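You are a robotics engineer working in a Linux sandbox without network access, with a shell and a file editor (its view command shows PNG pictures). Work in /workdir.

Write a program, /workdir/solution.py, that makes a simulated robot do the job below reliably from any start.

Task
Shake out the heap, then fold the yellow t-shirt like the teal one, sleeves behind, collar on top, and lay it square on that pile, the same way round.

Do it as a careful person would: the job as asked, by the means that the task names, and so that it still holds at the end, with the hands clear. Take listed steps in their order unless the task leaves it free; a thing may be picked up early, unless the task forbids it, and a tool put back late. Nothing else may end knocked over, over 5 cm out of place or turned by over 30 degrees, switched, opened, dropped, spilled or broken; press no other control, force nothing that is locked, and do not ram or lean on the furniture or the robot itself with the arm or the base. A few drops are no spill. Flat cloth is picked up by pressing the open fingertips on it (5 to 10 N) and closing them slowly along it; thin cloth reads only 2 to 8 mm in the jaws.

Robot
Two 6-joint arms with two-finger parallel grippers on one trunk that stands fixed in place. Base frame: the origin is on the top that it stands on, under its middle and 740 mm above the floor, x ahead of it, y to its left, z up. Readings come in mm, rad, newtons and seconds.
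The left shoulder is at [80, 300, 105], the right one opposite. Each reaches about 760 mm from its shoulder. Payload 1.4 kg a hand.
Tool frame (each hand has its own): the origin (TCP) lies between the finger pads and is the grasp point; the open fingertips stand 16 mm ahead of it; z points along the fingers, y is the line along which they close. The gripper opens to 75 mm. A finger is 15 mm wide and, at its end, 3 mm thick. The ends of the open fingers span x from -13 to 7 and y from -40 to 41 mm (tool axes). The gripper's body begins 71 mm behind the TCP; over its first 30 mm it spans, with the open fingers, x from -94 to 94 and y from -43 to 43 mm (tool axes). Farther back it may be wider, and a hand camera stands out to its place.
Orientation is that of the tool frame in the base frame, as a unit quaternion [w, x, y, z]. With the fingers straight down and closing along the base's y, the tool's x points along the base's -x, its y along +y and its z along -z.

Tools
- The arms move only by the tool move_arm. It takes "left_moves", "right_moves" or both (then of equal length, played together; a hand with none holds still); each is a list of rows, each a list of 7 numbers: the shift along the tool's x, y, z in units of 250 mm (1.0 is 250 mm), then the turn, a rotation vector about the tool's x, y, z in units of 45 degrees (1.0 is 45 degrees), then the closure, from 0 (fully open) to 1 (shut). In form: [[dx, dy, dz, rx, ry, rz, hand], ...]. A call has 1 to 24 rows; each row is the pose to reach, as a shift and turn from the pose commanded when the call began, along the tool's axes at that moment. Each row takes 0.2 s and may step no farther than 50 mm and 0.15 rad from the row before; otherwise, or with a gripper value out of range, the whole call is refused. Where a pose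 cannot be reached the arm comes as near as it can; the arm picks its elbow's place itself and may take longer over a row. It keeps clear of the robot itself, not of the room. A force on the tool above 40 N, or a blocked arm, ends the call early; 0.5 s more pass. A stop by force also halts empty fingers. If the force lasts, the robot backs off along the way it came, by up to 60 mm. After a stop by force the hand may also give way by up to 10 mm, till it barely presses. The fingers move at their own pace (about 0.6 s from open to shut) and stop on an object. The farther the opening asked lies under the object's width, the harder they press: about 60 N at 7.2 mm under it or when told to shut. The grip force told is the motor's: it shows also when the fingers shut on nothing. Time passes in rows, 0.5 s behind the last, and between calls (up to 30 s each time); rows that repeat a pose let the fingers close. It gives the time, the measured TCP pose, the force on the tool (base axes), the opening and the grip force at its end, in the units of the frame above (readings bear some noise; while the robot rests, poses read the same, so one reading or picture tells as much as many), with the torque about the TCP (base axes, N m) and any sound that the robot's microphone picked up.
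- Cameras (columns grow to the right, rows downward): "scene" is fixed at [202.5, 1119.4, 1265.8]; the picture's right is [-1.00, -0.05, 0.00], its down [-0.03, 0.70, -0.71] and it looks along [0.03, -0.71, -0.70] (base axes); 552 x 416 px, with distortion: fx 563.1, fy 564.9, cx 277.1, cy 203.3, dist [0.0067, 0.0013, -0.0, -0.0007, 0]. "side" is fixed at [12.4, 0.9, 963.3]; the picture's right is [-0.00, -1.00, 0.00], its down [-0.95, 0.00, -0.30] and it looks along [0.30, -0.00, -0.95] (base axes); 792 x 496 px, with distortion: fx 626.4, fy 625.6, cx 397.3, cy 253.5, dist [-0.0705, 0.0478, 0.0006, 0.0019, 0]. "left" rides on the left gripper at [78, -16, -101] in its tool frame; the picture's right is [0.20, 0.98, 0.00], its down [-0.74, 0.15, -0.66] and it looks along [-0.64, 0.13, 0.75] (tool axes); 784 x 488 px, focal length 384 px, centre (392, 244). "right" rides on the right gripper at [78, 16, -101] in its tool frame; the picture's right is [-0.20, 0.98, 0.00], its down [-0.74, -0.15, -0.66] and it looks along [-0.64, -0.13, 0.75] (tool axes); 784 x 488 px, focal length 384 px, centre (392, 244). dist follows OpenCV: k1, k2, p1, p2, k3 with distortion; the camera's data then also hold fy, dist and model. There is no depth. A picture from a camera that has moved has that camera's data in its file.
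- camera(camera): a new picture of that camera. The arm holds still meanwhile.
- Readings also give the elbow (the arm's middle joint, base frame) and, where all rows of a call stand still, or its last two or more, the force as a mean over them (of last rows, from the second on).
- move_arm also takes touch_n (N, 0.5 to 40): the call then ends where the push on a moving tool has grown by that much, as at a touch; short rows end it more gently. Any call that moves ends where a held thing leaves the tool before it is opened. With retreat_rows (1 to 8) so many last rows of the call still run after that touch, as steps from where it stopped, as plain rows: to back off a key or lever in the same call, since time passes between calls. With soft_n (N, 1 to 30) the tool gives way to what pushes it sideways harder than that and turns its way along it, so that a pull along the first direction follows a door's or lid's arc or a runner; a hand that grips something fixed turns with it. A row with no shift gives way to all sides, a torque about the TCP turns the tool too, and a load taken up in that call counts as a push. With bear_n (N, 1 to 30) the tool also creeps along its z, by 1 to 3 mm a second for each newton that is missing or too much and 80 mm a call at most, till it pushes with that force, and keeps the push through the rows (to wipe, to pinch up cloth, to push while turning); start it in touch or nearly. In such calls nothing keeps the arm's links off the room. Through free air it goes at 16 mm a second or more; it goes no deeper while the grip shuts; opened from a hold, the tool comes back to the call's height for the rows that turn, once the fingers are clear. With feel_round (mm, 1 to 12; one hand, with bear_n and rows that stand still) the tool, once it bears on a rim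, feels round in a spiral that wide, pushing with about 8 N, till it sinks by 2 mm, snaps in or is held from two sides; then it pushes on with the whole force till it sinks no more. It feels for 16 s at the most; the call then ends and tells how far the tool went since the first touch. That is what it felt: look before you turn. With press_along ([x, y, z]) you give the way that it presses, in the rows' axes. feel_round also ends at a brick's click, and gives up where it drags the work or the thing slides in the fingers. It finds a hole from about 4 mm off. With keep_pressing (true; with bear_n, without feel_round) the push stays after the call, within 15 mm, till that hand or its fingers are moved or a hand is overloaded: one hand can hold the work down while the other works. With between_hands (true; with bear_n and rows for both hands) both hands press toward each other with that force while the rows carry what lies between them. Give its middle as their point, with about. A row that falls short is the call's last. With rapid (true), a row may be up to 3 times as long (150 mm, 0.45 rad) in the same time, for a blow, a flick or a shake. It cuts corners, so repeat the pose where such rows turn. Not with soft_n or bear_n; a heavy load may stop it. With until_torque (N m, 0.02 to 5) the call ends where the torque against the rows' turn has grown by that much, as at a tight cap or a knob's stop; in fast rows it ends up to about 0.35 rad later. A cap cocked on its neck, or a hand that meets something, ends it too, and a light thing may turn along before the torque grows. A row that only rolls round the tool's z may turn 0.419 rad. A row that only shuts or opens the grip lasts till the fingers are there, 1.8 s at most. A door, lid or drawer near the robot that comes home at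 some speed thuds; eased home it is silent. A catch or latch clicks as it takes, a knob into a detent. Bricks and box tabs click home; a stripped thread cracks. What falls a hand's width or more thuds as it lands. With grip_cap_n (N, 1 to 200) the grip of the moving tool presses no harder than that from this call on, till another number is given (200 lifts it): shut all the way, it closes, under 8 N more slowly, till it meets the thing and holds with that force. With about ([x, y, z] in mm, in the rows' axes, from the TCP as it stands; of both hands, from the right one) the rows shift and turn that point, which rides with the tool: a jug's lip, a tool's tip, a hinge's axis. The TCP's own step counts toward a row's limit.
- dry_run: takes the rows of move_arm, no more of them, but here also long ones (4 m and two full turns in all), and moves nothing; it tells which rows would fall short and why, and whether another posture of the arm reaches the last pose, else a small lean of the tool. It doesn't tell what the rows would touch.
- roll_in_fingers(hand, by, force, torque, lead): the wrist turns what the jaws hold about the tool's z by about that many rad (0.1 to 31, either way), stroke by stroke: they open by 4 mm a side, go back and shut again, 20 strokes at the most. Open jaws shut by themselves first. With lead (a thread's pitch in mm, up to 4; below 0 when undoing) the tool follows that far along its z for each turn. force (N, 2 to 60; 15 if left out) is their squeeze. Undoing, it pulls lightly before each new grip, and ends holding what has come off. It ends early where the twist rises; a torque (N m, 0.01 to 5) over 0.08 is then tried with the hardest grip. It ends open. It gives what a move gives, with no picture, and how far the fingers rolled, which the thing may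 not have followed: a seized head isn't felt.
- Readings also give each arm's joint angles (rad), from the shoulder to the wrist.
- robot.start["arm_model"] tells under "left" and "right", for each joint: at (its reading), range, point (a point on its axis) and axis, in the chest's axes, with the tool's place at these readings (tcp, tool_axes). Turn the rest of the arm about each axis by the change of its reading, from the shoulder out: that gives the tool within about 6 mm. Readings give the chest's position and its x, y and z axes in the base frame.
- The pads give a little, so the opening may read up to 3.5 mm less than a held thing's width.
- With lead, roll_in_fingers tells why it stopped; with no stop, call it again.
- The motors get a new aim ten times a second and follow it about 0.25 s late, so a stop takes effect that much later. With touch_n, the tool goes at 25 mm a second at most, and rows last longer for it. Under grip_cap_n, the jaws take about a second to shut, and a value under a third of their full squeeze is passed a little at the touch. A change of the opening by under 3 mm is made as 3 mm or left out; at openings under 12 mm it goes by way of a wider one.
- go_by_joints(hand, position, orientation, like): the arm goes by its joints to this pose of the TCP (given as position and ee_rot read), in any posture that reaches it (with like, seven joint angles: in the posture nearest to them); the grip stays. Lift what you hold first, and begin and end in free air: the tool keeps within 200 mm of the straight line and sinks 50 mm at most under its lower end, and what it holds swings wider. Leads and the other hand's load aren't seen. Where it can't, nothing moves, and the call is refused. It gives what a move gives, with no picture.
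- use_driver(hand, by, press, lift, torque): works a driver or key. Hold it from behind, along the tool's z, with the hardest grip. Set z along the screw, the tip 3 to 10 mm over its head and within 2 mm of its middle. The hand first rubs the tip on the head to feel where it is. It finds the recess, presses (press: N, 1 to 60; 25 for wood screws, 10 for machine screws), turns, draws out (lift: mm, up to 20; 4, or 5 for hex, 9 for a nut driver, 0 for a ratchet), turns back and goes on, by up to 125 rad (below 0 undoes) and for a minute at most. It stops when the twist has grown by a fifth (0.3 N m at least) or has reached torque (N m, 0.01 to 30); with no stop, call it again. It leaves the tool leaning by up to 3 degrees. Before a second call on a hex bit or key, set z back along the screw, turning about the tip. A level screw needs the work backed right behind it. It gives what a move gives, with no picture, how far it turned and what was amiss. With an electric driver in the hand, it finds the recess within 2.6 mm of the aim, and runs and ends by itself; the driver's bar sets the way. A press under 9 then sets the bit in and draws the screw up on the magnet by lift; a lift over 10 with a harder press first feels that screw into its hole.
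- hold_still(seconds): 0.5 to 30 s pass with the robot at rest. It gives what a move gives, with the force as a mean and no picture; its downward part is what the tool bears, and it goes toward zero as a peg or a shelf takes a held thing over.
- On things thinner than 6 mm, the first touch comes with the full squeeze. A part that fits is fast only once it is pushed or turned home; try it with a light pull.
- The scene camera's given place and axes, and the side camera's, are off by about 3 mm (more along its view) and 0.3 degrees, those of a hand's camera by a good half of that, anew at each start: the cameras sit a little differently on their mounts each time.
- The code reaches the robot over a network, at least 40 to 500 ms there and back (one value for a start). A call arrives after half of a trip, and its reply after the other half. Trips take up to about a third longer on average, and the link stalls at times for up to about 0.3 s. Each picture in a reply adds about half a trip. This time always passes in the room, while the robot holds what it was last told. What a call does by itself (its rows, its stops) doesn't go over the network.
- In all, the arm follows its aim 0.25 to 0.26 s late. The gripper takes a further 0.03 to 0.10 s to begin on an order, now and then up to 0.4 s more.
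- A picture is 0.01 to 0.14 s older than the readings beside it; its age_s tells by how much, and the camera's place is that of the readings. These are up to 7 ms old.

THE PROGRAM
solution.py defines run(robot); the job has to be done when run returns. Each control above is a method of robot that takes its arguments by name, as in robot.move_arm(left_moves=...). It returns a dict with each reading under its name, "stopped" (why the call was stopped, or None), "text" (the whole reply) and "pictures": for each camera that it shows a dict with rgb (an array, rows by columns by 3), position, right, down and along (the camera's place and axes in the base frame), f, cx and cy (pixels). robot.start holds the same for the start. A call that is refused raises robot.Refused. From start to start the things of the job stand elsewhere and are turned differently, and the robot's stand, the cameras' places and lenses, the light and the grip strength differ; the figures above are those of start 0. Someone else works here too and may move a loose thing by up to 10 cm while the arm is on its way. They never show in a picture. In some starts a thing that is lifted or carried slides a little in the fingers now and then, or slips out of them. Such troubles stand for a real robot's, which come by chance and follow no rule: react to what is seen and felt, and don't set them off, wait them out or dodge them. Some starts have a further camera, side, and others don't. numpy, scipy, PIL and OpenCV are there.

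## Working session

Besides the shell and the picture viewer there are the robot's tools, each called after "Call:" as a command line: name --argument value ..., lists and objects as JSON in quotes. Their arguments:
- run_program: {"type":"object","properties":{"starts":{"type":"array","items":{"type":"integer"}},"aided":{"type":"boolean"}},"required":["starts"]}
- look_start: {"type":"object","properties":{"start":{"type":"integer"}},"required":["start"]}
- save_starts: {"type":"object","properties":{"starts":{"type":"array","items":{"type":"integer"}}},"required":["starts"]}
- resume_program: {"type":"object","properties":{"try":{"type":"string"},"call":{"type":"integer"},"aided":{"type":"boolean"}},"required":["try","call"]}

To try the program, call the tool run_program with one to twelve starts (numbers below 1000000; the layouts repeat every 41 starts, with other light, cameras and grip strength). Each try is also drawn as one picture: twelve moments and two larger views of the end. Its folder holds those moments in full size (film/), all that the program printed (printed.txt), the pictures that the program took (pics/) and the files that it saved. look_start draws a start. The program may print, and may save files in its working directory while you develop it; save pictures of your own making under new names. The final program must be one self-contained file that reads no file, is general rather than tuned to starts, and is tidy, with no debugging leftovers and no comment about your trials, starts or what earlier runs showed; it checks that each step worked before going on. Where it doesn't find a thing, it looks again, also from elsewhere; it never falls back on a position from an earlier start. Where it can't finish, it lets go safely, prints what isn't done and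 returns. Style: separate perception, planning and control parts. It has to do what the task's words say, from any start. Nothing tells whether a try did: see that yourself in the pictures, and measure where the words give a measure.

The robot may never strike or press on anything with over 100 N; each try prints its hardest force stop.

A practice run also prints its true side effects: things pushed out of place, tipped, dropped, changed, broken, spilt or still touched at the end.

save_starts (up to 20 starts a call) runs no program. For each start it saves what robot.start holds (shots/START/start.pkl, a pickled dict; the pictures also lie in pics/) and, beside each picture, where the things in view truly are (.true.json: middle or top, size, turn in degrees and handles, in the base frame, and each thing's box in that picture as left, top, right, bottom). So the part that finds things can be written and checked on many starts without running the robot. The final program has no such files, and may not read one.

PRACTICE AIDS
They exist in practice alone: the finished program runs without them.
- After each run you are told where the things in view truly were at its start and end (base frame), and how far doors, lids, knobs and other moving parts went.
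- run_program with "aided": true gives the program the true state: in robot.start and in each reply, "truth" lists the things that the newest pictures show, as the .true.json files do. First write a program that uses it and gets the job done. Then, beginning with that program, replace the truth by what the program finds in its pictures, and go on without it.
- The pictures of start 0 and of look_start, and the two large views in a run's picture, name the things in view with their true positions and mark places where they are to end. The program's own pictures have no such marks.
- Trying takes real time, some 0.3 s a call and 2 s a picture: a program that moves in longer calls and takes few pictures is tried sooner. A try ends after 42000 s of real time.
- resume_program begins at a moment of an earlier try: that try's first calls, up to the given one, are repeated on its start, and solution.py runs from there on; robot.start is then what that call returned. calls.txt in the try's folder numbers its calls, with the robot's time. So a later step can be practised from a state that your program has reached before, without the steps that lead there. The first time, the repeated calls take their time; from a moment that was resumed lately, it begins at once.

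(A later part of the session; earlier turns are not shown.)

```bash
cd /workdir && cat src/15_shirt.py
```

```text
# ----------------------------------------------------------------------------------------------
# Perception: outlines and the shirt's pattern
# ----------------------------------------------------------------------------------------------

@dataclass
class Outline:
    """Evenly spaced points of a rim, with their outward normals."""

    points: np.ndarray
    normals: np.ndarray

    @classmethod
    def of_polygon(cls, polygon, spacing=4.0):
        polygon = np.asarray(polygon, float)
        if cv2.contourArea(polygon.astype(np.float32), True) < 0:
            polygon = polygon[::-1]
        closed = np.vstack([polygon, polygon[:1]])
        way = np.r_[0, np.cumsum(np.linalg.norm(np.diff(closed, axis=0), axis=1))]
        points = np.stack([np.interp(np.arange(0, way[-1], spacing), way, closed[:, k]) for k in range(2)], -1)
        along = np.roll(points, -2, 0) - np.roll(points, 2, 0)
        return cls(points, along[:, ::-1] * [1, -1] / np.maximum(np.linalg.norm(along, axis=1, keepdims=True), 1e-6))

    @classmethod
    def of_half(cls, half):
        """The outline that is made of this half and its mirror image."""
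        return cls.of_polygon(np.vstack([half, np.array(half)[::-1] * [1, -1]]))

    @classmethod
    def of_mask(cls, mask):
        contours = cv2.findContours(mask.astype(np.uint8), cv2.RETR_EXTERNAL, cv2.CHAIN_APPROX_NONE)[0]
        cells = max(contours, key=len)[:, 0, ::-1].astype(float)
        return cls.of_polygon(Map.points(ndimage.gaussian_filter1d(cells, 1.5, axis=0, mode="wrap")))

    def where(self, test):
        """The part whose two coordinates pass the test."""
        chosen = test(*self.points.T)
        return Outline(self.points[chosen], self.normals[chosen])


class Cut:
    """The shirt's pattern: u runs toward the collar and v to the left, from the hem's middle (folded: its own)."""

    HALF_WIDTH, LENGTH, HEM_SEAM = 160.0, 436.0, 15.0
    FOLDED_LENGTH, FOLDED_WIDTH = 229.0, 189.0
    HEM_CORNER, ARMPIT, SHOULDER = (0.0, HALF_WIDTH), (257.0, HALF_WIDTH), (401.0, 134.0)
    CUFF_LOW, CUFF_TOP = (247.0, 199.0), (331.0, 248.0)
    NECK = [(429.0, 60.0), (LENGTH, 52.0), (426.0, 37.0)]
    WHOLE = Outline.of_half([HEM_CORNER, ARMPIT, CUFF_LOW, CUFF_TOP, (368.0, 198.0), SHOULDER, *NECK])
    HEM = WHOLE.where(lambda u, v: u < 130)
    TOP = WHOLE.where(lambda u, v: u > 240)
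    BODY = WHOLE.where(lambda u, v: (u < 235) | (np.abs(v) < 140))
    RIGHT_SIDE = BODY.where(lambda u, v: v < 60)
    FOLDED = Outline.of_half([(-109, 40), (-106, 72), (-96, 84), (86, 89), (100, 63), (110, 50), (101, 24)])


@dataclass
class Placing:
    """Where the pattern lies: a point (u, v) of it is at origin + axes @ (u, v)."""

    origin: np.ndarray
    axes: np.ndarray
    score: float = 0.0

    def at(self, point, side=1):
        return self.origin + (np.asarray(point, float) * [1, side]) @ self.axes.T

    @property
    def up(self):
        return unit(self.axes[:, 0])

    @property
    def across(self):
        return left_of(self.up)


class Matcher:
    """Fits parts of the pattern to a rim."""

    NORMAL_WEIGHT, STIFFNESS = 14.0, 3.0

    def __init__(self, rim):
        self.rim = rim
        self.tree = cKDTree(np.c_[rim.points, self.NORMAL_WEIGHT * rim.normals])

    def fit(self, part, up=None):
        """The best place for the part, its collar pointing about along `up` if that is given."""
        angles = deg(np.arange(0, 360, 6)) if up is None else heading(up) + deg(np.arange(-24, 25, 6))
        fits = [self.refine(guess, part) for guess in self._guesses(part, angles)]
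        return max(fits, key=lambda placing: placing.score, default=Placing(np.zeros(2), np.eye(2)))

    def _guesses(self, part, angles, cell=12.0, count=8):
        """Pairs of rim points that face the same way vote for where the pattern lies."""
        points, normals = part.points[::2], part.normals[::2]
        middle, found = points.mean(0), []
        for angle in angles:
            turn = np.array([direction(angle), left_of(direction(angle))]).T
            ours, theirs = np.nonzero(normals @ turn.T @ self.rim.normals.T > 0.94)
            if len(ours) == 0:
                continue
            cells = np.round((self.rim.points[theirs] - (points[ours] - middle) @ turn.T) / cell).astype(int)
            low = cells.min(0)
            votes = np.zeros(np.ptp(cells, axis=0) + 1)
            np.add.at(votes, tuple((cells - low).T), 1)
            votes = ndimage.gaussian_filter(votes, 0.7, mode="constant")
            best = np.unravel_index(np.argmax(votes), votes.shape)
            found.append(Placing((best + low) * cell - turn @ middle, turn, votes[best]))
        return sorted(found, key=lambda placing: -placing.score)[:count]

    def misses(self, placing, part):
        """For each point of the part: how far off the rim is, and which point of it is nearest."""
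        return self.tree.query(np.c_[placing.at(part.points), self.NORMAL_WEIGHT * part.normals @ placing.axes.T])

    def refine(self, placing, part):
        """Slide, turn and slightly shear the pattern till the part lies on the rim."""
        middle, stiffness = part.points.mean(0), self.STIFFNESS
        spread = (part.points - middle) / 100.0
        values = np.r_[placing.at(middle), 100.0 * placing.axes.ravel()]
        rigid = np.vstack([0.3 * np.eye(6), stiffness * np.array([[0, 0, 1, 0, 0, -1], [0, 0, 0, 1, 1, 0]]) / 2 ** 0.5])
        for reach in (20, 20, 14, 14, 10, 10, 7, 7):
            misses, nearest = self.misses(placing, part)
            normals, targets = self.rim.normals[nearest], self.rim.points[nearest]
            weights = 1 / (1 + (misses / reach) ** 4)
            terms = np.c_[normals, normals[:, :1] * spread, normals[:, 1:] * spread] * weights[:, None]
            cos, sin = unit([values[2] + values[5], values[4] - values[3]])
            scale = stiffness * np.array([0, 0, cos, -sin, sin, cos]) / 2 ** 0.5
            values = np.linalg.lstsq(
                np.vstack([terms, rigid, scale]),
                np.r_[np.sum(normals * targets, 1) * weights, 0.3 * values, 0, 0, 100.0 * stiffness * 2 ** 0.5],
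                rcond=None)[0]
            axes = values[2:].reshape(2, 2) / 100.0
            placing = Placing(values[:2] - axes @ middle, axes)
        return replace(placing, score=float(np.mean(self.misses(placing, part)[0] < 9.0)))


@dataclass
class Box:
    """The rectangle of a folded shirt; `up` points to its collar."""

    middle: np.ndarray
    up: np.ndarray
    length: float
    width: float
    overhang: float = 0.0

    @property
    def across(self):
        return left_of(self.up)

    def at(self, along, across=0.0):
        return self.middle + along * self.up + across * self.across

    def distances(self, points):
        """How far the points lie outside the rectangle; negative within it."""
        local = np.abs((points - self.middle) @ np.array([self.up, self.across]).T)
        return (local - [self.length / 2, self.width / 2]).max(-1)

    def measures(self, length, width, tolerance):
        """Whether it has about this size, with nothing sticking far out."""
        return max(abs(self.length - length), abs(self.width - width), self.overhang) < tolerance

    def is_near(self, other, distance, angle):
        return np.linalg.norm(self.middle - other.middle) < distance and self.up @ other.up > np.cos(angle)


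# ----------------------------------------------------------------------------------------------
# Perception: the cloth on the table
# ----------------------------------------------------------------------------------------------

class Cloth:
    """A shirt of one colour as one or more pictures show it, taken to lie at one height."""

    LEAST_AREA = 4000.0

    def __init__(self, pictures, colour, height):
        self.pictures, self.colour, self.height = pictures, colour, height
        views = [Map.draw(picture, height) for picture in pictures]
        self.rgb = views[-1][0]
        self.seen = np.any([seen for _, seen in views], axis=0)
        self.coloured = np.any([colour(rgb) & seen for rgb, seen in views], axis=0)
        self.mask = ndimage.binary_fill_holes(largest_part(ndimage.binary_opening(self.coloured, iterations=2)))
        self.points = Map.points(np.argwhere(self.mask))
        self.area = len(self.points) * Map.CELL ** 2

    @property
    def found(self):
        return self.area > self.LEAST_AREA

    @cached_property
    def rim(self):
        """The outline, without the stretches where the pictures end."""
        inside = ndimage.binary_erosion(self.seen, iterations=4, border_value=1)
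        return Outline.of_mask(self.mask).where(lambda x, y: Map.read(inside, np.c_[x, y]) > 0.5)

    @property
    def is_cut_off(self):
        return len(self.rim.points) < 0.9 * len(Outline.of_mask(self.mask).points)

    @cached_property
    def matcher(self):
        return Matcher(self.rim)

    def has_moved(self, picture):
        """Whether a later picture shows this cloth where it was not; hidden parts don't count."""
        rgb, seen = Map.draw(picture, self.height)
        away = ndimage.distance_transform_edt(~self.mask) * Map.CELL
        fresh = self.colour(rgb) & seen & ~self.coloured & (away > 10) & (away < 110) & (Map.grid()[..., 0] < TABLE_END)
        return ndimage.binary_opening(fresh, iterations=2).sum() * Map.CELL ** 2 > 600

    def covers(self, points):
        return Map.read(self.mask, points) > 0.5

    def shows_print(self):
        return (is_blue(self.rgb) & self.mask).sum() * Map.CELL ** 2 > 700

    def shows_hem(self, placing):
        """Whether the hem's seam runs along the pattern's hem; a folded edge has none."""
        v, u = np.meshgrid(np.linspace(-125, 125, 50), np.arange(Cut.HEM_SEAM - 8, Cut.HEM_SEAM + 20, 1.0))
        lines = dark_lines(self.rgb)
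        near, plain = (Map.read(lines, placing.at(np.dstack([u + shift, v]))).reshape(len(u), 10, 5).mean(2).max(0)
                       for shift in (0, 50))
        return np.mean(near > 1.8 * np.median(plain)) > 0.75

    def inward(self, point, radius=35.0):
        """The way into the cloth from a point of its rim."""
        distances = np.linalg.norm(self.points - point, axis=1)
        return unit(self.points[distances < distances.min() + radius].mean(0) - point)

    def edge(self, near, inward):
        """Where a line through a place near the rim enters the cloth."""
        probe = near + np.arange(-40.0, 60.0)[:, None] * inward
        return probe[np.argmax(self.covers(probe))]

    def outermost(self, near, outward, radius=50.0):
        """Of the rim's points near a place, the one that lies farthest out."""
        distances = np.linalg.norm(self.rim.points - near, axis=1)
        points = self.rim.points[distances < distances.min() + radius]
        return points[np.argmax(points @ outward)]

    def corners(self):
        """The rim's corners, the sharpest first."""
        fill = Map.read(ndimage.gaussian_filter(self.mask.astype(np.float32), 22.0 / Map.CELL), self.rim.points)
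        corners = []
        for point in self.rim.points[np.argsort(fill)][:len(fill) // 2]:
            if all(np.linalg.norm(point - other) > 70 for other in corners):
                corners.append(point)
        return corners

    def ends(self):
        """The two points that lie farthest apart."""
        gaps = np.linalg.norm(self.rim.points[:, None] - self.rim.points, axis=-1)
        return self.rim.points[list(np.unravel_index(np.argmax(gaps), gaps.shape))]

    def triangle_cuffs(self):
        """A shirt drawn in by a cuff and a corner of its hem lies as a triangle, the other cuff at its far apex."""
        points = self.rim.points
        apex = points[np.argmax(points @ AHEAD)]
        cuff = points[np.argmax(np.linalg.norm(points - apex, axis=1))]
        return [apex, cuff] if np.ptp(points @ AHEAD) > 240 else []

    def box(self, up):
        """The rectangle round the cloth whose length runs about along `up`."""
        for reach in (0.5, 0.3):
            angles = wrap(4 * (np.arctan2(*self.rim.normals.T[::-1]) - heading(up))) / 4
            up = direction(heading(up) + np.median(angles[np.abs(angles) < reach]))
        edges, overhangs = [], []
        for outward, share in ((up, 95), (-up, 70), (left_of(up), 70), (-left_of(up), 70)):
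            reaches = self.rim.points @ outward
            facing = (self.rim.normals @ outward > 0.7) & (reaches > np.median(self.points @ outward))
            edges.append(np.percentile(reaches[facing], share) if facing.any() else reaches.max())
            overhangs.append(reaches.max() - edges[-1])
        middle = (up * (edges[0] - edges[1]) + left_of(up) * (edges[2] - edges[3])) / 2
        return Box(middle, up, edges[0] + edges[1], edges[2] + edges[3], max(overhangs))

    def folded_box(self, outline):
        """The rectangle of a folded shirt with this outline, or None if too little of one shows to be sure of it."""
        def misses_in_view(placing):
            return self.matcher.misses(placing, outline)[0][Map.read(self.seen, placing.at(outline.points)) > 0.5]

        def closeness(placing):
            misses = misses_in_view(placing)
            return np.exp(-(misses / 5.0) ** 2).sum() / (len(misses) + 1)

        if not self.found:
            return None
        best = max((self.matcher.fit(outline, direction(deg(up))) for up in range(0, 360, 45)), key=closeness)
        misses = misses_in_view(best)
        if len(misses) < 0.5 * len(outline.points) or np.mean(misses < 9.0) < 0.6:
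            return None
        return Box(best.origin, best.up, Cut.FOLDED_LENGTH, Cut.FOLDED_WIDTH)

    def outline_on(self, pile):
        """The rim in the pile's own axes."""
        axes = np.array([pile.up, pile.across]).T
        return Outline((self.rim.points - pile.middle) @ axes, self.rim.normals @ axes)

    def reach_behind(self, pile):
        """How far the cloth sticks out behind that pile's closed end."""
        near = self.points[pile.distances(self.points) < 100.0]
        return np.max((pile.middle - near) @ pile.up - pile.length / 2, initial=0.0)

    def strays_from(self, pile):
        """How far the rim gets from the outline of a folded shirt that lies there, outward or inward."""
        outline = Cut.FOLDED.points.astype(np.float32)
        inside = [cv2.pointPolygonTest(outline, (float(u), float(v)), True) for u, v in self.outline_on(pile).points]
        return max(pile.distances(self.rim.points).max(), *inside)

    def lies_neatly_on(self, pile):
        """Whether what shows of the shirt lies face up on that rectangle, of its size, with nothing sticking out."""
        box = self.box(pile.up)
        return (self.shows_print() and (self.is_cut_off or box.measures(pile.length, pile.width, 22.0))
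                and box.overhang < 15.0 and self.strays_from(pile) < 24.0)
```

```bash
cd /workdir && cat src/30_plans.py
```

```text
# ----------------------------------------------------------------------------------------------
# Planning: what the hands do with the cloth
# ----------------------------------------------------------------------------------------------

@dataclass
class Plan:
    """Pinch with jaws that open by `bite`, follow the path, and draw off by the shifts in `away`.

    While the jaws close, the hands move into the cloth by `draw`; half the bite keeps the inner finger still.
    """

    name: str
    grasps: dict
    path: list
    away: dict
    bite: float = 44.0
    draw: float = 0.0
    least_gap: float = 1.0
    hover: float = 120.0
    approach: list = field(default_factory=list)
    retreat: list = field(default_factory=list)


def arc(start, end, part, end_height, rise):
    """A point on the bow along which the fingertips fold an edge over."""
    angle, way = np.pi * part, np.subtract(end, start)
    height = 10.0 + part * (end_height - 10.0) + rise * np.linalg.norm(way) / 2 * np.sin(angle)
    return at_height(start + way * (1 - np.cos(angle)) / 2, height)


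def on_table(pose):
    """A grasp's pose has its TCP at the height of the surface."""
    return replace(pose, position=at_height(pose.position, 0.0))


def table_views(side):
    """Poses with the wrist turned in different ways, from which a hand's camera sees much of the bare table."""
    return [Pose.of_tips((x, y, 150.0), tool_axes(side * deg(yaw), deg(lean), side * deg(toward)), 0.5)
            for x, y, yaw, lean, toward in ((175.0, side * 65.0, -102, 28, -90), (165.0, side * -110.0, 0, 30, -90),
                                            (400.0, 65.0 + side * 45.0, 50, 35, -30),
                                            (300.0, 120.0 + side * 75.0, -102, 28, -90))]


def pile_views():
    """Poses from which the left hand's camera sees, part by part, the left half of the table."""
    return [Pose(np.array([x, y, z]), tool_axes(deg(yaw), deg(40), deg(toward)))
            for x, y, z, yaw, toward in ((356.0, 248.0, 340.0, 90, -10), (296.0, 342.0, 280.0, 110, -20),
                                         (320.0, 450.0, 340.0, 130, 0), (163.0, 582.0, 340.0, -30, 100))]


class Spreading:
    """Plans that take the shirt from any state toward lying flat, face down, its collar away from the robot."""

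    HEM_PLACE = np.array([138.0, -8.0])

    def __init__(self, arms):
        self.arms = arms

    def drag(self, cloth, corner):
        """Lift the shirt by one corner so that it drops open, and draw it out toward the left."""
        inward = cloth.inward(corner)
        point = corner + 15.0 * inward
        hand = "right" if point[1] < 40 else "left"
        start, end = {"right": ((450.0, -340.0), (320.0, 120.0)), "left": ((330.0, -250.0), (320.0, 120.0))}[hand]
        arm, turn = self.arms[hand], wrap(-2 * heading(left_of(inward))) / 2
        grasp = arm.grasp(point, inward, [(end, turn)])
        if grasp is None:
            return None

        def at(place, height, part):
            place = at_height(place, height)
            return Waypoint({hand: arm.stance(place, grasp.yaw + part * (grasp.ideal_yaw + turn - grasp.yaw))})

        along = np.subtract(end, start)
        path = [at((point + start) / 2, 250, 0), at(start, 490, 0.2), at(start + 0.12 * along, 380, 0.3),
                at(start + 0.7 * along, 90, 0.8), at(end, 28, 1)]
        return Plan("drag", {hand: grasp}, path, {hand: 28.0 * unit(along)}, bite=38.0)

    def take_off(self, cloth, pile):
        """Lift the shirt off the pile, high enough to trail nowhere, and put it down on the free side of the table."""
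        arm = self.arms["left"]
        depth = Map.read(ndimage.distance_transform_edt(cloth.mask), cloth.points) * Map.CELL
        beyond, off_middle = pile.distances(cloth.points), np.linalg.norm(cloth.points - cloth.points.mean(0), axis=1)
        best = np.argmax(np.minimum(depth, 40.0) - 100.0 * (np.abs(beyond) < 35.0) - 0.05 * off_middle)
        point = cloth.points[best]
        grasp = arm.grasp(point, direction(arm.bearing(point) + np.pi / 2), floor=PILE_HEIGHT * (beyond[best] < 0))
        if grasp is None:
            return None
        places = [at_height(point, 150.0), (390.0, 200.0, 420.0), (350.0, -150.0, 400.0), (330.0, -170.0, 70.0)]
        path = [Waypoint({"left": arm.stance(place, arm.bearing(place))}) for place in places]
        return Plan("take off", {"left": grasp}, path, {"left": (0.0, 0.0)}, bite=50.0)

    def by_ends(self, cloth, ends):
        """Shake the shirt by two ends, such as the sleeves."""
        left, right = sorted(ends, key=lambda point: -point[1])
        width = min(np.linalg.norm(left - right) - 38.0, 435.0)
        inward = {"left": cloth.inward(left), "right": cloth.inward(right)}
        return self._hang("ends", {"left": left, "right": right}, inward, width, 350.0, (192.0, -38.0), shake=True)

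    def by_hem(self, cloth, placing):
        """Hang the shirt by the corners of its hem."""
        corners, inward = {}, {}
        for hand, side in zip(HANDS, sorted((1, -1), key=lambda side: -side * placing.across[1])):
            inward[hand] = unit(placing.up - side * placing.across)
            corners[hand] = cloth.outermost(placing.at(Cut.HEM_CORNER, side), -inward[hand], 30.0)
        return self._hang("hem", corners, inward, 296.0, Cut.LENGTH, self.HEM_PLACE + [24.0, 0.0], shake=False)

    def _hang(self, name, corners, inward, width, length, end, shake):
        """Lift the shirt taut between the hands, take it out over the table's edge and draw it back to `end`."""
        points = {hand: corners[hand] + 14.0 * inward[hand] for hand in HANDS}
        between = points["left"] - points["right"]
        if unit(between)[1] < 0.4:
            return None
        turns_over = (inward["left"] + inward["right"]) @ left_of(between) > 0
        grasps, yaws = {}, {}
        for hand, side in SIDE.items():
            slant = wrap(2 * (heading(inward[hand]) + np.pi / 2 - heading(between))) / 2
            line, y = heading(between) + slant, end[1] + side * width / 2
            turns = np.pi / 2 - line + np.array([0.0, -slant if turns_over else slant])
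            later = [((450.0, y), turns[0]), ((end[0], y), turns[1])]
            grasps[hand] = self.arms[hand].grasp(points[hand], inward[hand], later)
            if grasps[hand] is None:
                return None
            yaws[hand] = grasps[hand].ideal_yaw + turns

        def at(x, z, part=0.0, apart=width, level=False, **pace):
            poses = {}
            for hand, side in SIDE.items():
                arm, place = self.arms[hand], np.array([x, end[1] + side * apart / 2, z])
                poses[hand] = arm.stance(place, np.dot((1 - part, part), yaws[hand]), least_lean=88.0 * level)
            return Waypoint(poses, **pace)

        top, first_x = length + 35.0, np.clip((points["left"][0] + points["right"][0]) / 2 - 80.0, 300.0, 400.0)
        path = [at(first_x, 260, apart=min(width, np.linalg.norm(between)) - 10), at(420, top, level=True)]
        if shake:
            path += [at(420 + x, top + z, level=True, rows=1, rapid=True)
                     for x, z in ((50, -60), (-50, 20), (50, -60), (-50, 20), (0, 0))]
        beyond = TABLE_END + 45.0
        path += [at(beyond, top - 30), at(beyond, 170), at(480, 80, 0.3), at(300, 45, 0.7), at(end[0], 26, 1)]
        away = {hand: (0.0, side * 24.0) if shake else (-20.0, side * 16.0) for hand, side in SIDE.items()}
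        return Plan(name, grasps, path, away, bite=42.0)


class Folding:
    """Plans that fold the flat shirt, which lies face down with its collar away from the robot."""

    SHOULDER_FOLD, HEM_FOLD = 86.0, 79.0
    FETCH_PLACE = np.array([185.0, -50.0])

    def __init__(self, arms):
        self.arms = arms

    @staticmethod
    def _mirrored(placing, side, point, fold_line, slack):
        """Where a point of the cloth comes to lie when that side is folded in."""
        outward = side * placing.across
        return point - (2 * ((point - placing.origin) @ outward - fold_line) - slack) * outward

    def side(self, cloth, placing, side):
        """Two plans that fold one side in, or none.

        The other side's arm reaches over to the hem's corner and lifts it out of the way of this side's arm,
        which takes the sleeve. Then both turn the edge over together.
        """
        own, other = HANDS[::side]
        corner, corner_at = self._corner(other, cloth, placing, side)
        sleeve, sleeve_at = self._sleeve(own, cloth, placing, side)
        if sleeve is None:
            return []
        away = -30.0 * side * placing.across
        waiting = Pose(np.array([200.0, -side * 50.0, 130.0]), tool_axes(side * deg(20), deg(15), side * deg(70)), 0.5)
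        beside = self.arms[own].stance(at_height(sleeve.pose.position[:2] - 3 * away, 130.0), 0.0, 0.5)
        lift = [Waypoint({other: corner_at(part)}) for part in (0.15, 0.3)]
        path = [Waypoint({other: corner_at(max(part, 0.3)), own: sleeve_at(part)}) for part in np.linspace(0.1, 1, 10)]
        return [Plan("corner", {other: corner}, lift, {}, bite=40.0, draw=20.0, hover=70.0,
                     approach=[Waypoint({other: waiting}, swing=True)]),
                Plan("sleeve", {own: sleeve}, path, {own: away, other: away}, bite=46.0, draw=23.0, hover=70.0,
                     approach=[Waypoint({own: beside}, swing=True)], retreat=[Waypoint({other: waiting, own: beside})])]

    def _corner(self, hand, cloth, placing, side):
        """The grasp across the side seam at the hem, and the poses of its fold, in which the hand tips over."""
        outward = side * placing.across
        corner = cloth.outermost(placing.at(Cut.HEM_CORNER, side), outward - placing.up, 30.0)
        start = cloth.edge(corner + 22.0 * placing.up, -outward) - 26.0 * outward
        end = self._mirrored(placing, side, start, self.HEM_FOLD, 14.0)

        def leaning(tips, lean):
            return Pose.of_tips(tips, tool_axes(heading(placing.up), deg(lean), heading(outward)))

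        def at(part):
            return leaning(arc(start, end, part, 19.0, 0.8), np.interp(part, (0.0, 0.3, 1.0), (0.0, 26.0, 40.0)))

        touch = at_height(start + 20.0 * outward, 8.0)
        pose = self.arms[hand].first_reached(leaning(touch, lean) for lean in range(-8, 12))
        return Grasp(on_table(pose), -outward), at

    def _sleeve(self, hand, cloth, placing, side):
        """The grasp at the sleeve's top edge, and the poses of its fold, in which the hand turns with that edge."""
        arm, inward, turn = self.arms[hand], direction(heading(placing.up) - side * deg(125)), side * deg(65)
        start = self._sleeve_edge(cloth, placing, side) + 36.0 * inward
        end = self._mirrored(placing, side, start, self.SHOULDER_FOLD, 16.0)
        grasp = arm.grasp(start - 23.0 * inward, inward, [(end, turn)], deg(8))

        def at(part):
            return arm.stance(arc(start, end, part, 18.0, 0.8) + [0, 0, TIP_AHEAD], grasp.yaw + part * turn)

        return grasp, at

    @staticmethod
    def _sleeve_edge(cloth, placing, side):
        """A point of the top edge, as far out as the sleeve lies spread."""
        shoulder, cuff = placing.at(Cut.SHOULDER, side), placing.at(Cut.CUFF_TOP, side)
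        along = unit(cuff - shoulder)
        inward = side * left_of(along)
        spread = [far for far in (30.0, 45.0, 60.0, 75.0) if cloth.covers(shoulder + (far + 8) * along + 14 * inward)]
        return cloth.edge(shoulder + max(spread, default=0.0) * along, inward)

    def half(self, cloth, strip, line):
        """Fold the near edge over a line that lies so far from it, holding it taut by both ends."""
        starts, plan = edge_plan("half", self.arms, cloth, strip, 34.0, 1.0)
        span = (starts["left"] - starts["right"]) @ strip.across + 8.0

        def at(hand, part):
            end = strip.at(2 * line - 34.0 - strip.length / 2, SIDE[hand] * span / 2)
            place = arc(starts[hand], end, part, 28.0, 0.7)
            place[:2] += strip.across * ((end - place[:2]) @ strip.across) * min(4 * part, 1.0)
            return self.arms[hand].abreast(SIDE[hand], place, strip.up)

        path = [Waypoint({hand: at(hand, part) for hand in HANDS}) for part in np.linspace(0.0, 1.0, 15)[1:]]
        return replace(plan, path=path, away={hand: 34.0 * strip.up for hand in HANDS},
                       retreat=[apart(self.arms, strip, strip.length / 2 - 80.0)])

    def fetch(self, packet):
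        """Draw the folded shirt by its closed end off the table's edge and out of the pile's way."""
        arm, bite, tab = self.arms["right"], 46.0, 30.0
        start = packet.at(tab - packet.length / 2)
        grasp = arm.grasp(start - bite / 2 * packet.up, packet.up, tilt=deg(12))
        if grasp is None:
            return None
        end, yaw = self.FETCH_PLACE + tab * AHEAD, grasp.ideal_yaw - heading(packet.up)
        path = [Waypoint({"right": arm.stance(at_height(place, height), yaw)}, step=30.0)
                for place, height in ((end + 80.0 * AHEAD, 32.0), (end, 26.0))]
        return Plan("fetch", {"right": grasp}, path, {"right": -30.0 * AHEAD}, bite, draw=bite / 2, least_gap=2.0,
                    hover=80.0)


def apart(arms, box, along):
    """Both hands abreast and well apart, above a place on a box's middle line."""
    return Waypoint({hand: arms[hand].abreast(side, at_height(box.at(along, side * 115.0), 115.0), box.up, grip=0.5)
                     for hand, side in SIDE.items()}, swing=True)


def edge_plan(name, arms, cloth, box, tab, least_gap):
    """The beginning of a plan that takes a box's near edge by both ends; gives also the points that are held."""
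    bite, starts, grasps = tab + 13.0, {}, {}
    for hand, side in SIDE.items():
        near = cloth.edge(box.at(-box.length / 2, side * (box.width / 2 - 30.0)), box.up)
        rim = cloth.edge(near + 24.0 * box.up + side * 30.0 * box.across, -side * box.across)
        starts[hand] = rim + (tab - 24.0) * box.up - side * 18.0 * box.across
        pose = arms[hand].abreast(side, at_height(starts[hand] - bite / 2 * box.up, 0.0), box.up)
        grasps[hand] = Grasp(on_table(pose), box.up)
    return starts, Plan(name, grasps, [], {}, bite, draw=bite / 2, least_gap=least_gap, hover=80.0,
                        approach=[apart(arms, box, 60.0 - box.length / 2)])


class Stacking:
    """The moves that lift the folded shirt by its closed end and lay it on the pile, turned face up."""

    TAB, NEAREST_HANG, LANDING_TURN = 34.0, 243.0, deg(2.5)
    DESCENT = (0.2, 38, 0.8), (0.6, 38, 0.45), (0.8, 38, 0.27), (1.0, 22, 0.22), (1.0, 0, 0.13)

    def __init__(self, arms):
        self.arms = arms

    def lay(self, cloth, packet, pile):
        """Lift the packet till it hangs free, and draw it over the pile's near edge so that it comes to lie taut."""
        starts, plan = edge_plan("lay", self.arms, cloth, packet, self.TAB, 2.0)
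        across = {hand: (starts[hand] - packet.middle) @ packet.across + 3.0 * SIDE[hand] for hand in HANDS}
        length, collar = packet.length - self.TAB, packet.length / 2 - 3.0
        aim = replace(pile, up=direction(heading(pile.up) - self.LANDING_TURN))

        def held(middle, up, height, gap=0.0, **pace):
            places = {hand: at_height(middle + across[hand] * left_of(up), height) for hand in HANDS}
            return Waypoint({hand: self.arms[hand].abreast(SIDE[hand], places[hand], up, grip_for(gap))
                             for hand in HANDS}, **pace)

        def over(along, height, **pace):
            """The hands so far beyond where the collar is to lie, and so high above the pile."""
            return held(aim.at(collar - along), -aim.up, PILE_HEIGHT + height, **pace)

        clear, before = length + 58.0, np.clip(self.NEAREST_HANG - aim.at(collar)[0], -34.0, 0.0)
        path = [held(packet.at(self.TAB - packet.length / 2 + along), packet.up, height, step=30.0)
                for along, height in ((15.0, 60.0), (60.0, 0.8 * length), (60.0, PILE_HEIGHT + clear))]
        path += [over(before + 8.0, clear, step=30.0),
                 over(before, length + 30.0, rows=4), over(before, length, rows=2)]
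        path += [over(part * length - short, height * length, step=20.0) for part, short, height in self.DESCENT]
        release = [over(length + along, height, gap=gap, rows=rows)
                   for along, height, gap, rows in ((4, 25, 20, 2), (12, 30, 28, 1), (54, 30, 28, 4), (58, 90, 28, 3))]
        return replace(plan, path=path, retreat=release)

    def press(self, pile):
        """Open fingertips press the top down, place by place, so that the folds lie flat."""
        def at(along, across, height, **pace):
            place = at_height(pile.at(along, across), PILE_HEIGHT + TIP_AHEAD + height)
            return Waypoint({"left": self.arms["left"].stance(place, heading(-pile.up), grip_for(60.0))}, **pace)

        presses = [at(along, across, height, rows=2) for along, across, height in
                   product((50.0, 20.0, -10.0, -40.0, -70.0), (-20.0, 20.0), (56.0, 4.0, 4.0, 56.0))]
        return [at(50.0, 0.0, 100.0, swing=True), *presses, at(-70.0, 0.0, 100.0)]

    def pat(self, pile):
        """Shut fingers push in, from both sides, what has spread beyond the pile."""
        def at(along, beyond, height, **pace):
            places = {hand: pile.at(along, -side * (pile.width / 2 + beyond)) for hand, side in SIDE.items()}
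            return Waypoint({hand: self.arms[hand].stance(at_height(place, height), heading(-pile.up))
                             for hand, place in places.items()}, **pace)

        low = PILE_HEIGHT + TIP_AHEAD - 10.0
        pats = [at(along, beyond, low, rows=rows)
                for along in (85.0, 55.0, 25.0) for beyond, rows in ((40.0, 2), (0.0, 3), (0.0, 2), (40.0, 1))]
        return [at(85.0, 40.0, 140.0, swing=True), at(85.0, 40.0, low, rows=4), *pats, at(25.0, 40.0, 140.0)]


@dataclass
class Stroke:
    """A hand feels for a surface at the pose `touch`, goes its way, and should leave the pile at `place`.

    A stroke that glides has to keep its height above that surface; any other presses on it.
    Where the way begins elsewhere, the hand gets there by `approach`.
    """

    hand: str
    touch: Pose
    way: list
    place: Box
    glides: bool = False
    approach: list = field(default_factory=list)


class Shifting:
    """Strokes of open fingertips that bring the pile within both hands' reach, and back again."""

    WIDEST_SLANT, TIGHTEST_BEND, GYRATION = deg(28), 110.0, 80.0
    SHORTEST_PUSH, LONGEST_PUSH = 14.0, 140.0
    LAG, YIELD, BETWEEN_ARMS, FOOT_ROOM = 12.0, 0.7, 240.0, 80.0

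    def __init__(self, arms):
        self.arms = arms

    @staticmethod
    def working_place(pile):
        """The nearest place where both hands can lay a shirt on the pile."""
        return replace(pile, middle=np.array([408.0, 160.0]), up=-AHEAD)

    def draw(self, pile, goal):
        """Press on the middle of the pile and take it along, in short steps so that its shirts stay together.

        The pile turns only while it slides, so a short way begins backward. The soft arm trails its command,
        so the stroke goes a little too far and comes back before the hand lifts.
        """
        arm = self.arms["left"]
        way, length = goal.middle - pile.middle, np.linalg.norm(goal.middle - pile.middle)
        turn = np.clip(wrap(heading(goal.up) - heading(pile.up)) / self.YIELD, -0.8, 0.8)
        back = max(120.0 * abs(turn) - length / 2, 0.0)

        def at(distance, part, depth=2.0):
            place = pile.middle + distance * unit(way)
            yaw = arm.bearing((pile.middle + goal.middle) / 2) + (part - 0.5) * turn
            return Pose(at_height(place, PILE_HEIGHT + TIP_AHEAD - depth * arm.pressing_depth(place)), tool_axes(yaw))

        lag = self.LAG * (1 + 1.5 * max(unit(way) @ direction(arm.bearing(goal.middle)), 0.0))
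        stops = [*np.arange(0.0, -back, -20.0), *np.arange(-back, length + lag, 20.0), length + lag, length]
        steps = [Waypoint({"left": at(stop, part)}, rows=rows)
                 for stop, part in zip(stops, np.linspace(0.0, 1.0, len(stops))) for rows in (1, 3)]
        return Stroke("left", at(0, 0, 0.0), steps + [Waypoint({"left": at(length, 1, -1.0)}, rows=3)], goal)

    def push(self, pile, goal):
        """The next push toward the goal, or None. Pushes go against the pile's faces and leave its top alone.

        From the side the pile goes as a cart does, along an arc. By what that arc would pass the goal, the pile is
        first pushed in from ahead. Between the arms it has to stay square, and is taken along at a slant instead.
        """
        way, turn = goal.middle - pile.middle, wrap(heading(goal.up) - heading(pile.up))
        inward, onward = way @ pile.up, way @ -pile.across
        sense, distance = np.copysign(1.0, onward), max(abs(onward), 1.0)
        turn = np.clip(2 * sense * np.arctan2(inward, distance), turn - deg(8), turn + deg(8))
        turn = np.clip(turn, -distance / self.TIGHTEST_BEND, distance / self.TIGHTEST_BEND)
        miss = inward - onward * np.tan(turn / 2)
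        if pile.middle[1] < self.BETWEEN_ARMS:
            length = self.BETWEEN_ARMS + 45.0 - pile.middle[1]
            slant = np.clip(np.arctan2(miss, length) / self.YIELD, -self.WIDEST_SLANT, self.WIDEST_SLANT)
            return self._push(pile, -pile.across, length, wrap(np.pi - heading(pile.up)) + slant / 4, slant)
        foot, part = self.arms["left"].foot, min(self.LONGEST_PUSH / distance, 1.0)
        clear = [far for far in np.arange(miss, 0.0, -5.0) if pile.distances(foot - far * pile.up) > self.FOOT_ROOM]
        slant = sense * np.clip(np.arctan2(miss, distance), -deg(8), deg(8))
        return (self._push(pile, pile.up, max(clear, default=0.0), from_ahead=True)
                or self._push(pile, -sense * pile.across, part * distance / np.cos(turn / 2), part * turn, slant))

    def _push(self, pile, inward, length, turn=0.0, slant=0.0, from_ahead=False):
        """A push by the hand that gets farthest with it. From ahead the wrist can hardly lean, from the side it can."""
        if length < self.SHORTEST_PUSH:
            return None
        depth = pile.length / 2 + pile.overhang if from_ahead else pile.width / 2
        leans = (8, 0, -4, -7, -10, -13) if from_ahead else (32, 38, 26, 44, 20)
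        places, touches = self._course(pile, inward, depth - 0.7 * self.LAG, length, turn, slant)
        runs = [(hand, self._run(self.arms[hand], touches, sign, lean))
                for lean, hand, sign in product(deg(leans), HANDS, (-1, 1))]
        hand, poses = max(runs, key=lambda run: len(run[1]))
        if len(poses) < 4:
            return None
        stretching = max(inward @ direction(self.arms[hand].bearing(poses[0].position)), 0.0)
        run_up, height = (13.0, 7.0) if from_ahead else np.array([9.0, 6.0]) - 3.0 * stretching
        steps = [Waypoint({hand: pose.moved([0, 0, run_up if count < 2 else height])}, step=22.0)
                 for count, pose in enumerate(poses)]
        stroke = Stroke(hand, poses[0], steps, places[len(poses) - 1], glides=True)
        return self._feeling_aside(stroke, pile) if from_ahead else stroke

    def _feeling_aside(self, stroke, pile):
        """Ahead of the pile the table may have ended, so it is felt to one side, with the arm in the same posture."""
        hand, arm = stroke.hand, self.arms[stroke.hand]
        touch = max((arm.swung(stroke.touch, bearing) for bearing in deg([35, -35])),
                    key=lambda pose: pile.distances(pose.position[:2]))
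        approach = [Waypoint({hand: pose.moved([0, 0, 115])}, swing=True) for pose in (touch, stroke.touch)]
        return replace(stroke, touch=touch, approach=approach)

    def _course(self, pile, inward, depth, length, turn, slant):
        """The pile's places during a push, and for each where the fingertips touch and how they face."""
        aside = np.clip(-(self.GYRATION ** 2 * turn / length + depth * np.sin(slant)) / np.cos(slant), -44.0, 44.0)
        places = [pile, pile]
        touches = [(pile.middle - (depth + before) * inward + aside * left_of(inward), inward) for before in (36, 22)]
        for part in np.linspace(0.0, 1.0, 2 + int(length / 30.0)):
            facing = direction(heading(inward) + part * turn)
            middle = pile.middle + part * length * direction(heading(inward) + slant + part * turn / 2)
            places.append(replace(pile, middle=middle, up=direction(heading(pile.up) + part * turn)))
            touches.append((middle - depth * facing + aside * left_of(facing), facing))
        return places, touches

    @staticmethod
    def _run(arm, touches, sign, lean):
        """Leaning poses whose fingertips touch there side by side, as far as the arm gets with that side ahead."""
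        def pushing(touch, facing):
            axes = tool_axes(heading(sign * facing), lean, heading(facing))
            ahead = TIP_AHEAD * np.sin(lean) + 8.0 * np.cos(lean)
            return Pose(at_height(touch - ahead * facing, fingertip_drop(axes, FULL_GAP)), axes)

        return list(takewhile(arm.has_room, (pushing(*touch) for touch in touches)))
```

```bash
cd /workdir && cat tmp/corn.py; cat src/*.py > tmp/sol.py; python3 tmp/corn.py 24 "06[4-9]*"
```

```text
import glob,re,sys,numpy as np
rows=[]
for d in sorted(sum([glob.glob('runs/'+a) for a in sys.argv[2:]],[])):
    try: L=open(d+'/log.txt').read().split('\n')
    except: continue
    own=None; pre=None; box=None; laid=None; state=''
    for l in L:
        m=re.search(r'cam side .*own=(\[\[.*\]\])',l)
        if m: own=np.array(eval(m[1]),float)
        if l.startswith('box'): box=l
        if l.startswith('PLAN lay'):
            v=[float(x) for x in re.findall(r'-?\d+\.?\d*',box)]; a=np.radians(v[2]); R=np.array([[np.cos(a),np.sin(a)],[-np.sin(a),np.cos(a)]])
            pre=np.c_[(own[:2,:2]-v[:2])@R.T,own[:2,2]]; pw=v[3:6]
        if l.startswith('PLAN press'): laid=own
        if l.startswith('STRAYS') and pre is not None:
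            v=[float(x) for x in re.findall(r'-?\d+\.?\d*',l)]; a=np.radians(v[3]); R=np.array([[np.cos(a),np.sin(a)],[-np.sin(a),np.cos(a)]])
            f=lambda o: np.c_[(o[:,:2]-v[1:3])@R.T,o[:,2]].round().astype(int)
            P=f(own); b=[float(x) for x in re.findall(r'-?\d+\.?\d*',box)]
            rows.append((np.abs(P[:,1]).max(),f"{d[5:8]}_{d.split('start')[1]:6} pre {pre.round().astype(int).tolist()} {pw} laid {f(laid)[:2,1].tolist() if laid is not None else ''} end {P[:2].tolist()} sl {P[2:,1].tolist()} stray {v[0]:.0f} edges {v[4:]} W {b[4]:.0f} over {b[5]:.0f}".replace('.0','')))
rows.sort(reverse=True); print(len(rows),np.percentile([r[0] for r in rows],[10,25,50,75,90]))
for r in rows[:int(sys.argv[1])]: print(r[1])
67 [59.  63.  71.  79.  87.4]
069_452    pre [[105, -38, 5], [91, 15, 4]] [214, 174, 2] laid [-112, 44] end [[-95, -111, 21], [-83, 46, 50]] sl [-3, 15] stray 15 edges [3, 11, 1, 8] W 192 over 7
068_434    pre [[88, -25, 5], [99, 28, 6]] [215, 168, 2] laid [-102, 78] end [[-67, -101, 30], [-75, 78, 50]] sl [6, -9] stray 17 edges [15, 9, 4, 8] W 190 over 6
065_160    pre [[87, -14, 3], [95, 38, 7]] [213, 177, 2] laid  end [[-83, -48, 48], [-81, 100, 48]] sl [4, -12] stray 10 edges [8, 1, 9, 3] W 187 over 6
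064_148    pre [[100, -12, 5], [81, 27, 7]] [210, 171, 2] laid  end [[-69, -100, 44], [-47, 35, 61]] sl [18, 5] stray 25 edges [-7, 10, -9, 20] W 178 over 7
069_829    pre [[97, -22, 4], [84, 15, 5]] [220, 171, 4] laid [-101, 40] end [[-70, -99, 37], [-73, 43, 46]] sl [-10, -15] stray 16 edges [8, 9, -2, 26] W 172 over 2
068_444    pre [[97, -16, 5], [84, 22, 4]] [212, 170, 3] laid [-97, 46] end [[-79, -90, 46], [-63, 49, 49]] sl [-11, 4] stray 27 edges [-1, 9, -5, 10] W 188 over 8
066_169    pre [[90, -20, 4], [82, 15, 3]] [220, 174, 3] laid  end [[-75, -88, 47], [-71, 61, 47]] sl [-6, 13] stray 10 edges [-0, 4, -2, 4] W 189 over 4
065_162    pre [[92, -24, 4], [88, 24, 4]] [222, 178, 4] laid  end [[-75, -65, 46], [-84, 87, 50]] sl [3, 4] stray 23 edges [21, 2, 5, -2] W 193 over 5
066_171    pre [[100, -32, 4], [97, 22, 5]] [212, 177, 2] laid  end [[-90, -60, 46], [-84, 85, 51]] sl [-12, -4] stray 9 edges [7, -1, 9, 1] W 188 over 4
066_179    pre [[93, -26, 5], [81, 21, 5]] [221, 172, 6] laid  end [[-76, -83, 47], [-72, 54, 46]] sl [-12, -11] stray 19 edges [8, 6, 2, 4] W 191 over 6
064_144    pre [[79, -15, 16], [86, 28, 5]] [220, 177, 3] laid  end [[-53, -54, 43], [-77, 83, 46]] sl [7, -37] stray 14 edges [11, 2, 2, 7] W 184 over 4
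068_445    pre [[93, -25, 4], [96, 27, 5]] [216, 175, 8] laid [-53, 88] end [[-84, -53, 46], [-64, 81, 59]] sl [33, 18] stray 14 edges [-8, 5, -8, 7] W 187 over 4
068_428    pre [[94, -26, 5], [86, 35, 14]] [223, 173, 4] laid [-81, 84] end [[-71, -74, 45], [-71, 81, 50]] sl [45, 7] stray 13 edges [2, 9, -3, 3] W 194 over 7
066_177    pre [[90, -25, 5], [84, 10, 5]] [220, 176, 3] laid  end [[-69, -81, 44], [-65, 47, 49]] sl [-15, 1] stray 14 edges [-2, 8, -1, 9] W 187 over 4
069_431    pre [[101, -28, 5], [89, 23, 8]] [219, 176, 6] laid [-83, 75] end [[-83, -80, 43], [-80, 73, 50]] sl [-9, 0] stray 8 edges [6, 5, 4, 4] W 190 over 6
064_147    pre [[95, -36, 6], [82, 10, 3]] [223, 182, 3] laid  end [[-83, -80, 43], [-76, 31, 44]] sl [0, 5] stray 11 edges [5, 5, 4, 8] W 186 over 3
064_141    pre [[84, -21, 10], [86, 30, 7]] [218, 189, 4] laid  end [[-46, -69, 48], [-81, 80, 50]] sl [11, -66] stray 12 edges [5, 12, -2, -0] W 201 over 5
068_444    pre [[102, -24, 4], [100, 26, 5]] [210, 171, 2] laid [-83, 45] end [[-89, -78, 47], [-93, 47, 46]] sl [-6, -52] stray 14 edges [0, 10, 3, 12] W 187 over 5
068_104982 pre [[84, -11, 9], [84, 27, 20]] [221, 178, 4] laid [-77, 50] end [[-64, -78, 44], [-55, 51, 47]] sl [0, -32] stray 12 edges [7, 6, -2, 9] W 186 over 3
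064_149    pre [[94, -27, 4], [92, 21, 7]] [219, 180, 3] laid  end [[-82, -78, 46], [-93, 54, 45]] sl [-21, -3] stray 20 edges [16, 7, 10, 5] W 192 over 4
065_154    pre [[80, -13, 4], [85, 30, 5]] [220, 174, 2] laid  end [[-64, -61, 48], [-84, 77, 49]] sl [71, 22] stray 10 edges [9, -5, 3, 4] W 180 over 5
065_153    pre [[49, -15, 26], [86, 24, 9]] [228, 173, 4] laid  end [[-57, -43, 49], [-55, 77, 55]] sl [12, 3] stray 12 edges [11, 1, 7, -2] W 192 over 3
065_163    pre [[92, -15, 4], [89, 17, 11]] [210, 168, 3] laid  end [[-81, -76, 47], [-81, 67, 49]] sl [-12, -11] stray 12 edges [10, 4, 6, 3] W 191 over 4
068_444    pre [[94, -18, 5], [82, 22, 5]] [213, 172, 3] laid [-81, 34] end [[-73, -75, 47], [-71, 34, 46]] sl [-44, 20] stray 25 edges [-1, 5, -3, 13] W 181 over 3
```

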